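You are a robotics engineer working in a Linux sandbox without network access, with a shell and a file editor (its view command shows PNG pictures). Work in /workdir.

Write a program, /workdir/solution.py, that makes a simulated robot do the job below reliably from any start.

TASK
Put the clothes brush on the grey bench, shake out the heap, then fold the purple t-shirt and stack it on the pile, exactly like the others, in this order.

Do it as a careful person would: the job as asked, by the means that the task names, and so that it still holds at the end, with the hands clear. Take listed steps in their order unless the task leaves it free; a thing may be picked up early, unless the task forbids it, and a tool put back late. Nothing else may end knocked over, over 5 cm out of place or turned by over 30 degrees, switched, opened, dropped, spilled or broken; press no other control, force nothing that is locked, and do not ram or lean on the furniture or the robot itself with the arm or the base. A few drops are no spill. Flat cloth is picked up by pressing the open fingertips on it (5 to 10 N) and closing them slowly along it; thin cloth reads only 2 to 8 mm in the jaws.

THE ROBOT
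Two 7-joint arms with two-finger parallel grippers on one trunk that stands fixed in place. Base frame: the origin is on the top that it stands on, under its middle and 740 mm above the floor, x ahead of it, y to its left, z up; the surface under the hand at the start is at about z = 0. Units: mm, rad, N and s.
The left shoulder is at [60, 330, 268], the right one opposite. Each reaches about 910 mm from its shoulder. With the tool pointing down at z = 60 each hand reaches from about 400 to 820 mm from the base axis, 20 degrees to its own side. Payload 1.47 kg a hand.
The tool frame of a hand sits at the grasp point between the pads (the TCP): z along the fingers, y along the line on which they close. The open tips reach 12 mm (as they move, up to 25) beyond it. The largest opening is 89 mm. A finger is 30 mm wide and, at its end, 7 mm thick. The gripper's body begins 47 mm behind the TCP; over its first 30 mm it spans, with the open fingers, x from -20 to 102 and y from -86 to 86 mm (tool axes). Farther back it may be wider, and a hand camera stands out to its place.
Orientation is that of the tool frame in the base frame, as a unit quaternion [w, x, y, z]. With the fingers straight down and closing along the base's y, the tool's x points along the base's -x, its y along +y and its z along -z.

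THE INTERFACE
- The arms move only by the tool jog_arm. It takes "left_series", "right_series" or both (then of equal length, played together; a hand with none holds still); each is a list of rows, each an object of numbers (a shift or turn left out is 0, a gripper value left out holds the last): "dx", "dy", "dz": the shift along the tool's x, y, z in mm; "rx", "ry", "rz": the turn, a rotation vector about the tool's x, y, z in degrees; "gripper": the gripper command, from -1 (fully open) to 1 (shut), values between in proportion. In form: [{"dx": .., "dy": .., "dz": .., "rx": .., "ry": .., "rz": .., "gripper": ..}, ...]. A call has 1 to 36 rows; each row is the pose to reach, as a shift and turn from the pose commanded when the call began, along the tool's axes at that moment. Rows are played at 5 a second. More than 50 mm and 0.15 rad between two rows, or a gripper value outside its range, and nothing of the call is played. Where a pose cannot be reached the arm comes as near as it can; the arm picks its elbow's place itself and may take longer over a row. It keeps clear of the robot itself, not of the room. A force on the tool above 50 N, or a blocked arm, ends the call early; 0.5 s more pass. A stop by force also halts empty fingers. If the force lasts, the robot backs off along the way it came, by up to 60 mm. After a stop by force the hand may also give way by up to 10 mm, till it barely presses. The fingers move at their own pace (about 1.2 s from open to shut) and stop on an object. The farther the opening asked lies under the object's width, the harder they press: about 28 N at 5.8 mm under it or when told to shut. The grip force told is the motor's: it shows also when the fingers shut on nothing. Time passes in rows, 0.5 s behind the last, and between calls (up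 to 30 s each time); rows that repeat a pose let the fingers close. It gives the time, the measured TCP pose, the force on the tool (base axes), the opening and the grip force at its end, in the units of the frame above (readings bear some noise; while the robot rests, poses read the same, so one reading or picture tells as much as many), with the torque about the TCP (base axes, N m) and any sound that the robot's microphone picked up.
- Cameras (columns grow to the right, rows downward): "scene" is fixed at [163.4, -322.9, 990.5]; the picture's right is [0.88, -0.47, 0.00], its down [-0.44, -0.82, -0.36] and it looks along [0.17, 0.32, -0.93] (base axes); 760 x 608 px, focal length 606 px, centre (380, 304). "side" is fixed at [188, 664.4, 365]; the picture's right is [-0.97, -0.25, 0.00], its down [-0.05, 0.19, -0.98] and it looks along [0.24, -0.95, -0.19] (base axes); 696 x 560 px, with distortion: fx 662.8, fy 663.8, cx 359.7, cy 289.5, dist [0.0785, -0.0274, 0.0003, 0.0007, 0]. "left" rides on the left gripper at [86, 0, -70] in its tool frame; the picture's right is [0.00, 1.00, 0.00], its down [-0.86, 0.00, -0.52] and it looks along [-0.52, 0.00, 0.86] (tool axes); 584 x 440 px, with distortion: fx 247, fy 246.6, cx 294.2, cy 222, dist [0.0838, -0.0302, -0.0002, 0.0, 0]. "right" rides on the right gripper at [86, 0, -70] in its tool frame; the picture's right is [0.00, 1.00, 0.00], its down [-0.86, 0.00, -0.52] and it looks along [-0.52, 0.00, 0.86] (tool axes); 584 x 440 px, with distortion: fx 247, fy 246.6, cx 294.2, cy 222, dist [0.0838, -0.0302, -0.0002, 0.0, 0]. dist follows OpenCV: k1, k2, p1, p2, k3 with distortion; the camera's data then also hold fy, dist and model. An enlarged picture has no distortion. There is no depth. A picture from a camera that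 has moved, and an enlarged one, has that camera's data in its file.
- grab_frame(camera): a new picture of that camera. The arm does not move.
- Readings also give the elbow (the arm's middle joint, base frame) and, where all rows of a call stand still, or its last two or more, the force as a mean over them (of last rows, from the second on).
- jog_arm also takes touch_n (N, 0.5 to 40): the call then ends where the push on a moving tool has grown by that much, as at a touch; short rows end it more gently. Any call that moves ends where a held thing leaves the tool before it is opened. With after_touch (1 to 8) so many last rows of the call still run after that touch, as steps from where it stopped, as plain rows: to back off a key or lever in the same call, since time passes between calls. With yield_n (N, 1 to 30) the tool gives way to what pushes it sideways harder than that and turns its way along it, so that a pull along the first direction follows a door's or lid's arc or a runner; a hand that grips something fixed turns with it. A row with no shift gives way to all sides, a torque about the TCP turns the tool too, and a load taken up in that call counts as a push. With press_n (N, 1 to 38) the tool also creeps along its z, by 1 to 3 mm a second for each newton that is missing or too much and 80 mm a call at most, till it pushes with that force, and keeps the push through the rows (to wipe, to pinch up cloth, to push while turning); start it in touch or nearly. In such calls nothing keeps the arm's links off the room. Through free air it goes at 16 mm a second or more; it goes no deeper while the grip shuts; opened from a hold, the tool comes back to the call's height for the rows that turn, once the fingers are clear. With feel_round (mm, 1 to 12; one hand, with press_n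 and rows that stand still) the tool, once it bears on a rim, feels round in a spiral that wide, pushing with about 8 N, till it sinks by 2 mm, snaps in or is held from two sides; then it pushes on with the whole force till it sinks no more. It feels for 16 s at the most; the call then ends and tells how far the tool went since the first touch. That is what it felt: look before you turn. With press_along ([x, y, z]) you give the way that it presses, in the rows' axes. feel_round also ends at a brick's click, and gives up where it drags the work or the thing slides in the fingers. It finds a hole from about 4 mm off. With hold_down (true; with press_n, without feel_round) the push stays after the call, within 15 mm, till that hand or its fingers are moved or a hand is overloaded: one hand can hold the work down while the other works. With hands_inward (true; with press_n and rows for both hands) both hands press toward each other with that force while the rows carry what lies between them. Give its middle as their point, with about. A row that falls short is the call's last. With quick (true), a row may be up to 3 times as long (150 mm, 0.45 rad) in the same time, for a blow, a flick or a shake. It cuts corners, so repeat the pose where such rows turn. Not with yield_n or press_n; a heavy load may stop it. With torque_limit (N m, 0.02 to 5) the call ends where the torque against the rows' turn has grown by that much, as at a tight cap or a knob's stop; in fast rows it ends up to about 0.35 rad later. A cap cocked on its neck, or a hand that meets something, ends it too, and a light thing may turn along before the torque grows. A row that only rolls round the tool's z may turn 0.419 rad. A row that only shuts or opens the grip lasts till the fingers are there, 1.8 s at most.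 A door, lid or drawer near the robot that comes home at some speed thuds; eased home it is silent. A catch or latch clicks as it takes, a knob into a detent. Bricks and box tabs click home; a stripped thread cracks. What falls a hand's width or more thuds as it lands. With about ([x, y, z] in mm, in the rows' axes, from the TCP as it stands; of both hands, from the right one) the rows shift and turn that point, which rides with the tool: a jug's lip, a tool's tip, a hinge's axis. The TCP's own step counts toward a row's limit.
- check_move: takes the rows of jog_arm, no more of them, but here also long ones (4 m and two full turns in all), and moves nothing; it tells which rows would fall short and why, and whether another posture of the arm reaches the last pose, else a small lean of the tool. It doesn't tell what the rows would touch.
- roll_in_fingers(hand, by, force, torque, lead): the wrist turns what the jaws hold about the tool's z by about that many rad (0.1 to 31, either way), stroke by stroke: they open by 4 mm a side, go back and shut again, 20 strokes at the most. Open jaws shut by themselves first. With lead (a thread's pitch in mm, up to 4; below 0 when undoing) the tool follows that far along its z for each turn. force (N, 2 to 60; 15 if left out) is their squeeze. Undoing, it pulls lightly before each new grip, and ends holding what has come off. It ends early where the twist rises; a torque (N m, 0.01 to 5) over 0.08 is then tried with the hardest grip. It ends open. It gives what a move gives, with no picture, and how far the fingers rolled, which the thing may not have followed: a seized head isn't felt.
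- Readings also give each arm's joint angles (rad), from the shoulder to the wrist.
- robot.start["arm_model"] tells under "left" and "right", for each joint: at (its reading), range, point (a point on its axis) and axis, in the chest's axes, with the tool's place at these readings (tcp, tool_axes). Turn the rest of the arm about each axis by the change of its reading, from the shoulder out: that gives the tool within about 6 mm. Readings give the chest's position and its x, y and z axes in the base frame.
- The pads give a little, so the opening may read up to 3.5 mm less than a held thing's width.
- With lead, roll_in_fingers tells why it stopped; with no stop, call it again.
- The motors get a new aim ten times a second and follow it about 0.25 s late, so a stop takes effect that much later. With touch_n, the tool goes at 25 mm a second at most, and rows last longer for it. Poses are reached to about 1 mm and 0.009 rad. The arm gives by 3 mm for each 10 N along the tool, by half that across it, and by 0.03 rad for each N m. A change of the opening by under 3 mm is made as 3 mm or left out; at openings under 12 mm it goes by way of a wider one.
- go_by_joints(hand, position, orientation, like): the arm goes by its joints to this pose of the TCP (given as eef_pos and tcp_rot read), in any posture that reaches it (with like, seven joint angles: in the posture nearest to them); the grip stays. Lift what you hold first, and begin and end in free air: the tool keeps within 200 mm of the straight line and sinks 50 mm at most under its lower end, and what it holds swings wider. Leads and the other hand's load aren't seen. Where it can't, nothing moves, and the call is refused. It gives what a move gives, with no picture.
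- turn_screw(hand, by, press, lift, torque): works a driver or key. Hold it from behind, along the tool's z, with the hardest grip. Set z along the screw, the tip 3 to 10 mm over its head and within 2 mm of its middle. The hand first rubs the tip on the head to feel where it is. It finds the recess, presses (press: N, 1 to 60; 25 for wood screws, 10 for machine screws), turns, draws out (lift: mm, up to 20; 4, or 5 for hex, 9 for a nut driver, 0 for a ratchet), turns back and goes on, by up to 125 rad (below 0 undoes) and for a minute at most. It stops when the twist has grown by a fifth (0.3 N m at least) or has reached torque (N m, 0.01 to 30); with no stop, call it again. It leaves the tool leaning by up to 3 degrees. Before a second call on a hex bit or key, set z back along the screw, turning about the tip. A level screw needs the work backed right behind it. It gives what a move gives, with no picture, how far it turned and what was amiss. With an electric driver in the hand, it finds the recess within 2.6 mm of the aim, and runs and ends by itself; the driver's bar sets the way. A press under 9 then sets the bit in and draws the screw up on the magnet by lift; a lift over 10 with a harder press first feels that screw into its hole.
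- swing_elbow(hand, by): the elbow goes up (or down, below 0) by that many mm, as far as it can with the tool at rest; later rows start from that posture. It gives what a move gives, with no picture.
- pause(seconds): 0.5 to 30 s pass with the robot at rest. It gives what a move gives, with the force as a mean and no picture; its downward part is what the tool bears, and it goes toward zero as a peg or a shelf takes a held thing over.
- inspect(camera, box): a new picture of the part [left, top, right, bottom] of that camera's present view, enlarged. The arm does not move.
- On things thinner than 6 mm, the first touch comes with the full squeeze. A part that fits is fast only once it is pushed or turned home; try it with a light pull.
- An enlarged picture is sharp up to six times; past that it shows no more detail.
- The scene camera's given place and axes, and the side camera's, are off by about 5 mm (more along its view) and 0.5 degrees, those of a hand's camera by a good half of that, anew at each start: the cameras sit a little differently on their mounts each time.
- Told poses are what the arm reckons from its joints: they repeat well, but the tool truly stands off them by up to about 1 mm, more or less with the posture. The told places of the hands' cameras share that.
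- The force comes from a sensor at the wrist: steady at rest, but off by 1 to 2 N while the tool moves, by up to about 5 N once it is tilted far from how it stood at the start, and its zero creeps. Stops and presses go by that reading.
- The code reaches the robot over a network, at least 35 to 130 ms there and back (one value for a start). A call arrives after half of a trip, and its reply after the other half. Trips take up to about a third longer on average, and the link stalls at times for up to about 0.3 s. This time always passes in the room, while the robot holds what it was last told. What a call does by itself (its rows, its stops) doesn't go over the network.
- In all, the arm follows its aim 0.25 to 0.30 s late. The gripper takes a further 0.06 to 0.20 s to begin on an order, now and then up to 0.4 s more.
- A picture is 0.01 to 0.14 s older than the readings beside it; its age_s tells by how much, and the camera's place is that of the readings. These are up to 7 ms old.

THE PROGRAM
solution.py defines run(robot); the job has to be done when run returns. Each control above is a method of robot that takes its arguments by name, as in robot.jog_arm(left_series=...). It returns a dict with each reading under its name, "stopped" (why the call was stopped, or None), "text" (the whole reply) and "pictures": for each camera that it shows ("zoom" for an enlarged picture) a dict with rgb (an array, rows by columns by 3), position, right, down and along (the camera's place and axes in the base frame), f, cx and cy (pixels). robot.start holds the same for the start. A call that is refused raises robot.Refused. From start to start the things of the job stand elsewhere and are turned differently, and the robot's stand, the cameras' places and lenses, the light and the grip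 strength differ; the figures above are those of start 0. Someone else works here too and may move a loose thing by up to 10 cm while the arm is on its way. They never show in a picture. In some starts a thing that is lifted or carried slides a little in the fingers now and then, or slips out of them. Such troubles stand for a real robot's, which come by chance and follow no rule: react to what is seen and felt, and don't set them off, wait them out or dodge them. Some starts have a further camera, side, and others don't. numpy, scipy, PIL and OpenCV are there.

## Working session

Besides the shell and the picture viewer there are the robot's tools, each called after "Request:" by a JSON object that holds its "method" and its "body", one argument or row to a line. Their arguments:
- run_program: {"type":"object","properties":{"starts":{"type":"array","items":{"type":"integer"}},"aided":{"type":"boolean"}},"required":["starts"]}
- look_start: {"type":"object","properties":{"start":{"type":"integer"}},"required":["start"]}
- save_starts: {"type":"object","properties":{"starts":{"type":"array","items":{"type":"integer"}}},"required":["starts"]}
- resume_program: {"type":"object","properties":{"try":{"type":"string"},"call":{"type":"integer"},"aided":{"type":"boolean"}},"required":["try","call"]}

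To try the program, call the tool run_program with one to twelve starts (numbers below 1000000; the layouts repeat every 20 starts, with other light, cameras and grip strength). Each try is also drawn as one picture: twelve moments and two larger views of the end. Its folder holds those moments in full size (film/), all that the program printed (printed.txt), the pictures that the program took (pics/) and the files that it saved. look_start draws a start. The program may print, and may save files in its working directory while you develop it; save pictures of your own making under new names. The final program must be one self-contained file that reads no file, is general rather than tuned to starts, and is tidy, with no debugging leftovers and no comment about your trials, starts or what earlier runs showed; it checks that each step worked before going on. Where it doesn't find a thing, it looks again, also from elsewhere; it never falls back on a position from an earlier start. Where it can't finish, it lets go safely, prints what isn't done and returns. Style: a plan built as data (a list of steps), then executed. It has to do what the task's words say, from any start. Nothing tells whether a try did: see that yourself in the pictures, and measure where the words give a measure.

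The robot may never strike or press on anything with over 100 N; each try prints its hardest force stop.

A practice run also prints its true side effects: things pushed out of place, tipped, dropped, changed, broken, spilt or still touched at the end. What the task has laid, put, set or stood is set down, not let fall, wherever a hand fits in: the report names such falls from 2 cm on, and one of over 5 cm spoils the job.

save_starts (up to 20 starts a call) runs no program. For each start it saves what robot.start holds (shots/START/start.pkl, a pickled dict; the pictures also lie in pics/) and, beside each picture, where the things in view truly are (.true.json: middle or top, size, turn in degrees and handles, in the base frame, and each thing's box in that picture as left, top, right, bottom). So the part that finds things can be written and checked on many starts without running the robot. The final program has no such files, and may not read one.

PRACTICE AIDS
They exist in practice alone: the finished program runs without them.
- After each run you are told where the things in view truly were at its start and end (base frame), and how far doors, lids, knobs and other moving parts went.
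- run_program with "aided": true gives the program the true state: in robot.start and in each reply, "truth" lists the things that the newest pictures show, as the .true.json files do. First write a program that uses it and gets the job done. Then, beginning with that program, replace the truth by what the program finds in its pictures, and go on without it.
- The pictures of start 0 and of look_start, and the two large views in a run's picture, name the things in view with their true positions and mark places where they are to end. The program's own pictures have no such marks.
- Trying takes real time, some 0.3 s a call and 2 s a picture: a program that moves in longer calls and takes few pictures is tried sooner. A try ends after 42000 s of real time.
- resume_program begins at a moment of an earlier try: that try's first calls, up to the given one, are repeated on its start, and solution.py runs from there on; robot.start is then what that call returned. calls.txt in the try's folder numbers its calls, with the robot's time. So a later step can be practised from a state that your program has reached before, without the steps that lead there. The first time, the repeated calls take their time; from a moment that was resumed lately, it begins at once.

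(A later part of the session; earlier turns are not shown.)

View /tmp/m.png

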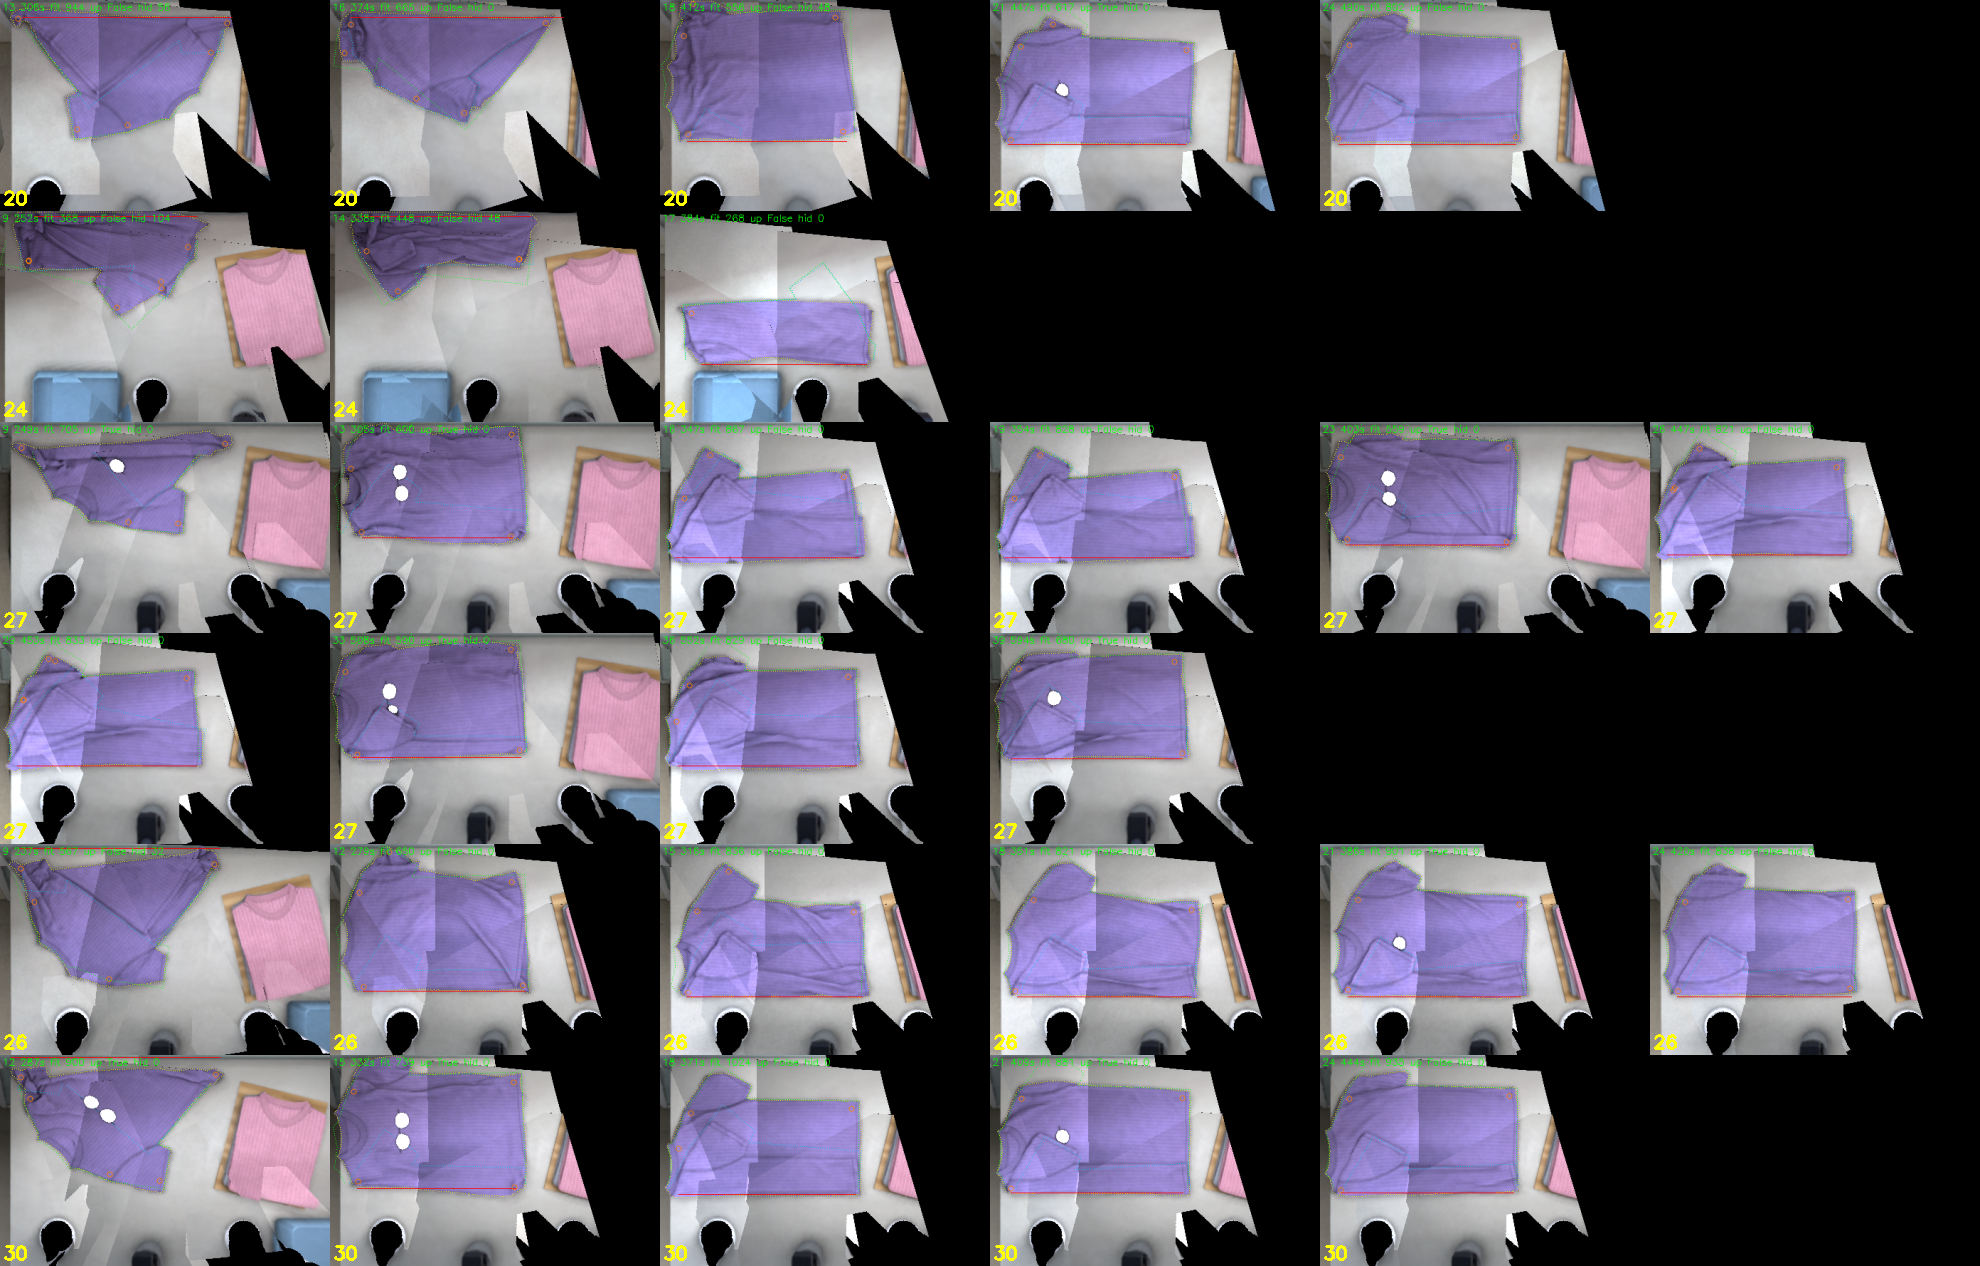

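```bash
cd /workdir && wc -l dev/p*.py dev/dbg.py && cat dev/p1.py
```

```text
  362 dev/p1.py
  182 dev/p2.py
  239 dev/p3.py
  635 dev/p4.py
  111 dev/dbg.py
 1529 total
"""Put the clothes brush on the bench, shake out the purple t-shirt, fold it and stack it on the pile.

All lengths are mm and all angles degrees, in the robot's base frame.
"""
import contextlib
import itertools
import math
import re
from dataclasses import dataclass

import cv2
import numpy as np
from scipy.spatial import cKDTree
from scipy.spatial.transform import Rotation, Slerp


class Trouble(Exception):
    """A step did not work."""


# ---------------------------------------------------------------- plane geometry

def direction(angle):
    return np.array([math.cos(math.radians(angle)), math.sin(math.radians(angle))])


def bearing(vector):
    vector = np.asarray(vector)
    return np.degrees(np.arctan2(vector[..., 1], vector[..., 0]))


def length(vector):
    return np.linalg.norm(vector, axis=-1)


def wrap(angle, about=0.0, period=360.0):
    return about + (angle - about + period / 2) % period - period / 2


def turned(points, angle):
    c, s = direction(angle)
    return np.asarray(points) @ np.array([[c, s], [-s, c]])


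@dataclass
class Box:
    """A rectangle seen from above; size[0] is measured along its angle."""
    middle: np.ndarray
    size: tuple
    angle: float

    def at(self, along, across=0.0):
        return self.middle + turned([along, across], self.angle)

    def local(self, points):
        return turned(np.asarray(points) - self.middle, -self.angle)

    def corners(self):
        return np.array([self.at(a * self.size[0] / 2, b * self.size[1] / 2)
                         for a, b in ((1, 1), (1, -1), (-1, -1), (-1, 1))])

    def distance(self, points):
        """How far points lie outside the rectangle; below zero inside it."""
        beyond = np.abs(self.local(points)) - np.array(self.size) / 2
        return length(np.maximum(beyond, 0)) + np.minimum(beyond.max(axis=-1), 0)


# ---------------------------------------------------------------- the arms and the room
# A pose is [x, y, z, heading, lean, tilt, slant, opening] of the point between the fingertips. The
# heading is the side on which the hand camera stands, so the jaws close across it. The lean tips the
# fingers away from the shoulder, which lengthens the reach and draws the camera back from the wall.
# The tilt tips them toward the heading. The slant tips them to its left, and so lowers the right one.

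HANDS = ("left", "right")
SIDE = {"left": 1, "right": -1}
SHOULDER = {hand: np.array([60.0, 330.0 * SIDE[hand], 268.0]) for hand in HANDS}
FOOT_RADIUS, FOOT_HEIGHT = 72.0, 330.0
TIP = 22.0                      # fingertips beyond the TCP
FINGER = 7.0                    # thick, at its end
FINGER_REACH = ([15, 30, 45, 60, 75, 89], [24.7, 24.6, 23.1, 20.6, 16.9, 12.0])     # opening, tips beyond the TCP
WIDE_OPEN = 89.0
UPRIGHT = {"tilt": 0, "slant": 0}
WRIST_BACK, WRIST_IN, WRIST_REACH = 269.0, 76.0, (185.0, 632.0)
UPPER_ARM, FOREARM, ELBOW_ROOM = 298.0, 351.0, 140.0
ROLL_RANGE = 150.0              # heading to either side of the arm's own direction
HULL = np.array([               # balls around the hand: tool x, y, z from the fingertips, and radius
    [0, 0, -20, 18], [0, 58, -85, 30], [0, -58, -85, 30], [86, 0, -92, 27], [0, 0, -160, 52], [0, 0, -285, 62]])
FINGERS_DOWN = Rotation.from_euler("x", 180, degrees=True)
BENCH_SIZE = (780.0, 1380.0)
SHELF_DEPTH, SHELF_HEIGHT = 315.0, 690.0
FAST, STEADY, SLOW = 110.0, 48.0, 25.0      # mm a row
JAW_STEP = 11.0                             # mm of opening a row


def outward(hand, position):
    return bearing(np.asarray(position)[..., :2] - SHOULDER[hand][:2])


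def orientation(hand, poses):
    out = outward(hand, poses)
    angles = np.stack([out, -poses[..., 4], poses[..., 3] - out], axis=-1)
    return Rotation.from_euler("ZYZ", angles, degrees=True) * FINGERS_DOWN * tipped(poses[..., 5:7])


def tipped(tilt_and_slant):
    return Rotation.from_euler("XY", np.asarray(tilt_and_slant)[..., ::-1], degrees=True)


def heading_along(hand, position, axis):
    """Of the two headings along an axis, the one that rolls the wrist less."""
    return float(wrap(axis, outward(hand, position) + 10, 180))


@dataclass
class Room:
    """The edges of the bench. Walls stand behind it and to its right, and a shelf hangs over it."""
    near: float
    back: float
    right: float
    left: float

    def beyond(self, places):
        """How far places lie off the bench."""
        x, y = places[..., 0], places[..., 1]
        return np.maximum.reduce([self.near - x, x - self.back, self.right - y, y - self.left])

    def leeway(self, hand):
        """How far an elbow may stray to the side."""
        return min(150, SHOULDER[hand][1] - self.right - 135)

    def margins(self, hand, poses):
        """What is left of the arm's reach and of its distance from the room: as it folds up, and as it stretches out."""
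        turns = orientation(hand, poses)
        flange = poses[:, :3] - SHOULDER[hand] - turns.apply([0, 0, WRIST_BACK])
        fingers, out = turns.apply([0, 0, 1]), flange[:, :2] / length(flange[:, :2])[:, None]
        ahead = length(flange[:, :2]) + WRIST_IN * fingers[:, 2]
        up = flange[:, 2] - WRIST_IN * (fingers[:, :2] * out).sum(axis=1)
        stretch = np.hypot(ahead, up)
        bend = np.arccos(np.clip((stretch ** 2 + UPPER_ARM ** 2 - FOREARM ** 2) / (2 * stretch * UPPER_ARM), -1, 1))
        elbow_y = SHOULDER[hand][1] + UPPER_ARM * np.cos(np.arctan2(up, ahead) + bend) * out[:, 1]
        x, y, z = (poses[:, :3, None] + turns.as_matrix() @ HULL[:, :3].T).transpose(1, 0, 2)
        shelf = np.maximum(self.back - SHELF_DEPTH - x, SHELF_HEIGHT - z)
        other_foot = np.sqrt((x - SHOULDER[hand][0]) ** 2 + (y + SHOULDER[hand][1]) ** 2 + np.maximum(z - FOOT_HEIGHT, 0) ** 2)
        clear = np.minimum.reduce([self.back - 8 - x, y - self.right - 8, shelf, other_foot - FOOT_RADIUS]) - HULL[:, 3]
        return (np.minimum(stretch - WRIST_REACH[0], elbow_y - self.right - ELBOW_ROOM),
                np.minimum(WRIST_REACH[1] - stretch, clear.min(axis=1)))

    def lean(self, hand, poses):
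        """For each pose the lean nearest to its own that fits, and the margin there."""
        poses = np.atleast_2d(np.asarray(poses, float))
        changes = np.array(sorted(range(-30, 91, 2), key=abs), float)
        trial = np.repeat(poses, len(changes), axis=0)
        trial[:, 4] = np.clip(trial[:, 4] + np.tile(changes, len(poses)), -20, 90)
        folding, stretching = (margin.reshape(len(poses), -1) for margin in self.margins(hand, trial))
        margin = np.minimum(folding, stretching)
        margin[np.outer(np.where(folding[:, 0] < 0, 1, -1), changes) > 0] = -math.inf
        best = np.arange(len(poses)), np.argmax(np.minimum(margin, 0), axis=1)
        return trial[:, 4].reshape(margin.shape)[best], margin[best]

    def strain(self, hand, place, heading, z=5.0):
        """How awkward it is to set both fingertips down at a place; infinite where they can't be."""
        lean, margin = (value[0] for value in self.lean(hand, [*place, z, heading, 0, 0, 0]))
        roll = wrap(heading - outward(hand, place))
        slant = abs(lean * math.sin(math.radians(roll)))
        crowded = length(place) < 130 or min(length(place - SHOULDER[other][:2]) for other in HANDS) < 160
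        if margin < 0 or crowded or lean > 44 or slant > 9 or abs(roll) > ROLL_RANGE:
            return math.inf
        return abs(lean) + 2 * slant


def round_the_shoulder(hand, poses):
    """A straight run of poses, bent outward where it cuts close to the arm's own shoulder."""
    offsets = poses[:, :2] - SHOULDER[hand][:2]
    radii = length(offsets)
    least = np.minimum(np.linspace(radii[0], radii[-1], len(poses)), 330)
    poses[:, :2] += offsets * np.maximum(least / radii - 1, 0)[:, None]
    return poses


def changed(values, names, change):
    """A copy of a vector with the named entries of a waypoint put in."""
    values = values.copy()
    for name, index in names.items():
        if name in change:
            values[index] = change[name]
    return values


class Arms:
    """Moves the hands through waypoints. A waypoint is a dict of the values that change."""
    POSE = {"place": slice(0, 2), "z": 2, "heading": 3, "lean": 4, "tilt": 5, "slant": 6, "opening": 7}
    BAR = {"place": slice(0, 2), "z": slice(2, 4), "angle": 4, "width": 5, "slant": 6, "opening": 7}

    def __init__(self, robot):
        self.robot = robot
        self.now = robot.start
        self.room = None
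        self.opening = dict.fromkeys(HANDS, WIDE_OPEN)
        self.tilt_and_slant = dict.fromkeys(HANDS, (0.0, 0.0))
        self.holding = set()

    def tcp(self, hand):
        w, x, y, z = self.now[hand + "_tcp_rot"]
        return np.array(self.now[hand + "_eef_pos"], float), Rotation.from_quat([x, y, z, w])

    def gap(self, hand):
        return self.now[hand + "_finger_gap"]

    def pose(self, hand):
        position, turn = self.tcp(hand)
        tip = position + turn.apply([0, 0, TIP])
        turn = turn * tipped(self.tilt_and_slant[hand]).inv()
        fingers, out = turn.apply([0, 0, 1]), outward(hand, tip)
        lean = math.degrees(math.atan2(fingers[:2] @ direction(out), -fingers[2]))
        upright = Rotation.from_euler("YZ", [lean, -out], degrees=True) * turn
        heading = out + bearing(upright.apply([1, 0, 0]))
        return np.array([*tip, heading, lean, *self.tilt_and_slant[hand], self.opening[hand]])

    def bar(self):
        """Both hands as the ends of a bar: middle, both heights, angle from right to left, width, slant, opening."""
        left, right = self.pose("left"), self.pose("right")
        span = left[:3] - right[:3]
        return np.array([*(left[:2] + right[:2]) / 2, left[2], right[2], wrap(bearing(span), 90), length(span), *left[6:]])

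    def unwind(self, hand, position, turn):
        """Go to a pose of the TCP with the elbow up and the wrist in the middle of its range."""
        out = outward(hand, position - turn.apply([0, 0, 150]))
        roll = wrap(bearing(turn.apply([0, 1, 0])) + 90 - out)
        self.now = self.robot.go_by_joints(
            hand=hand, position=position.tolist(), orientation=np.roll(turn.as_quat(), 1).tolist(),
            like=[-SIDE[hand] * math.radians(out), -0.2, 0, 1.9, 0, 1.4, SIDE[hand] * math.radians(roll)])

    def keep_elbow_up(self, hand):
        """The elbow creeps sideways from move to move, and would meet the wall or the other arm in the end."""
        position, turn = self.tcp(hand)
        aside = abs((self.now[hand + "_elbow"] - SHOULDER[hand])[:2] @ direction(outward(hand, position - turn.apply([0, 0, 150])) + 90))
        upright = turn.apply([0, 0, 1])[2] < -0.75
        if aside > (0.7 if hand in self.holding else 0.4) * self.room.leeway(hand) and position[2] > 130 and upright:
            with contextlib.suppress(self.robot.Refused):
                self.unwind(hand, position, turn)

    def move(self, paths, speed=FAST, **options):
        """Play a list of waypoints for each hand named in paths."""
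        here = {hand: self.pose(hand) for hand in paths}
        legs = []
        for step in itertools.zip_longest(*paths.values(), fillvalue={}):
            goal = {hand: changed(here[hand], self.POSE, {"lean": 0, **change}) for hand, change in zip(paths, step)}
            for hand, pose in goal.items():
                pose[3] = wrap(pose[3], outward(hand, pose))
            legs.append(({hand: round_the_shoulder(hand, np.linspace(here[hand], goal[hand], 24)) for hand in paths},
                         min(change.get("speed", speed) for change in step)))
            here = goal
        return self.play(legs, **options)

    def carry(self, path, speed=STEADY, **options):
        """Play waypoints of the bar between the hands; the hands turn with it."""
        first = here = self.bar()
        start = {hand: self.pose(hand) for hand in HANDS}
        legs = []
        for change in path:
            goal = changed(here, self.BAR, change)
            bars = np.linspace(here, goal, 24)
            level = np.sqrt(np.maximum(bars[:, 5] ** 2 - (bars[:, 2] - bars[:, 3]) ** 2, 1))
            half = np.array([direction(angle) for angle in bars[:, 4]]) * level[:, None] / 2
            leg = {}
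            for index, hand in enumerate(HANDS):
                place = bars[:, :2] + SIDE[hand] * half
                out = outward(hand, place)
                heading = np.clip(start[hand][3] + bars[:, 4] - first[4], out - ROLL_RANGE, out + ROLL_RANGE)
                lean = np.linspace(0 if legs else start[hand][4], 0, len(bars))
                leg[hand] = np.column_stack([place, bars[:, 2 + index], heading, lean, np.full(len(bars), start[hand][5]), bars[:, 6:]])
            legs.append((leg, change.get("speed", speed)))
            here = goal
        return self.play(legs, **options)

    def rows(self, legs):
        """Cut legs, each a dense run of poses with a speed, into rows of TCP position, turn and opening."""
        last = {hand: (*self.tcp(hand), self.opening[hand]) for hand in legs[0][0]}
        rows = []
        for leg, speed in legs:
            tracks, cost = {}, 1e-4
            for hand, poses in leg.items():
                poses = poses.copy()
                poses[:, 4] = self.room.lean(hand, poses)[0]
                turns = Rotation.concatenate([last[hand][1], orientation(hand, poses[1:])])
                positions = np.vstack([last[hand][0], poses[1:, :3] - turns[1:].apply([0, 0, TIP])])
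                swing = (turns[:-1].inv() * turns[1:]).magnitude() / (0.3 if speed > STEADY else 0.135)
                cost = np.maximum(cost, np.maximum(length(np.diff(positions, axis=0)) / speed, swing))
                tracks[hand] = positions, turns, last[hand][2], poses[-1, 7]
            spent = np.concatenate([[0], np.cumsum(cost)])
            count = math.ceil(max(spent[-1], *(abs(goal - start) / JAW_STEP - 0.5 for *_, start, goal in tracks.values())))
            for number, mark in enumerate(np.linspace(0, spent[-1], count + 1)[1:], 1):
                for hand, (positions, turns, start, goal) in tracks.items():
                    done = JAW_STEP * (number + 0.5) >= abs(goal - start)
                    last[hand] = (np.array([np.interp(mark, spent, axis) for axis in positions.T]), Slerp(spent, turns)(mark),
                                  goal if done else start + math.copysign(JAW_STEP * (number + 0.2), goal - start))
                rows.append(dict(last))
        return rows

    def send(self, rows, options):
        series = {}
        for hand in rows[0]:
            origin, turn = self.tcp(hand)
            series[hand + "_series"] = [
                dict(zip(("dx", "dy", "dz", "rx", "ry", "rz", "gripper"),
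                         map(float, [*turn.inv().apply(position - origin), *(turn.inv() * goal).as_rotvec(degrees=True),
                                     1 - 2 * opening / WIDE_OPEN])))
                for position, goal, opening in (row[hand] for row in rows)]
        self.now = self.robot.jog_arm(**series, **options)

    def play(self, legs, **options):
        """Run the legs and check the outcome. Returns whether a wanted touch ended them early."""
        rows = self.rows(legs)
        if max(speed for _, speed in legs) > STEADY:
            options["quick"] = True
        for hand, (_, _, opening) in rows[-1].items():
            self.opening[hand], self.tilt_and_slant[hand] = opening, legs[-1][0][hand][-1, 5:7]
            if opening > 0:
                self.holding.discard(hand)
        for _ in range(len(rows) // 35 + 14):
            count = self.one_call(rows)
            self.send(rows[:count], options)
            why = self.now["stopped"]
            if any(self.gap(hand) < 0.8 for hand in self.holding):
                raise Trouble("what was held slipped out of the fingers")
            if why and "left the tool" not in why:
                if "touch_n" in options:
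                    return True
                raise Trouble(f"the arm was stopped: {why}")
            if "press_n" in options:
                return False
            rows = self.left_over(rows, count, bool(why))
            for hand in legs[0][0]:
                self.keep_elbow_up(hand)
            if not rows:
                return False
        raise Trouble("a hand does not get to its place")

    def one_call(self, rows):
        """How many rows to play at once: a wide sweep is broken up, to see to the elbows on the way."""
        sweeps = 0
        for hand in rows[0]:
            positions, turns, _ = zip((*self.tcp(hand), 0), *(row[hand] for row in rows))
            out = outward(hand, positions)
            roll = np.unwrap(bearing(Rotation.concatenate(turns).apply([0, 1, 0])), period=360) - out
            sweeps = np.maximum(sweeps, (np.abs(out - out[0]) + np.abs(roll - roll[0]) / 2) / self.room.leeway(hand))
        return min(36, len(rows) if sweeps.max() < 0.5 else max(2, int(np.argmax(sweeps > 0.33))))

    def left_over(self, rows, count, stopped):
        """The rows still to be played after a call. If one fell short, those after it are shifted by as much."""
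        offsets = np.array([[self.tcp(hand)[0] - row[hand][0] for hand in row] for row in rows[:count]])
        away = length(offsets).max(axis=1)
        short = [int(re.findall(r"\d+", note)[0]) for name, note in self.now.items() if "out of reach" in name]
        if stopped:
            return rows[int(np.argmin(away)):]
        if not short:
            return rows[count - 1:] if len(rows) > count else []
        index = min(short) - 1
        if away[index] > 40:
            raise Trouble("a hand does not get to its place")
        return [{hand: (position + offset, turn, opening) for (hand, (position, turn, opening)), offset in zip(row.items(), offsets[index])}
                for row in rows[index + 1:]]
```

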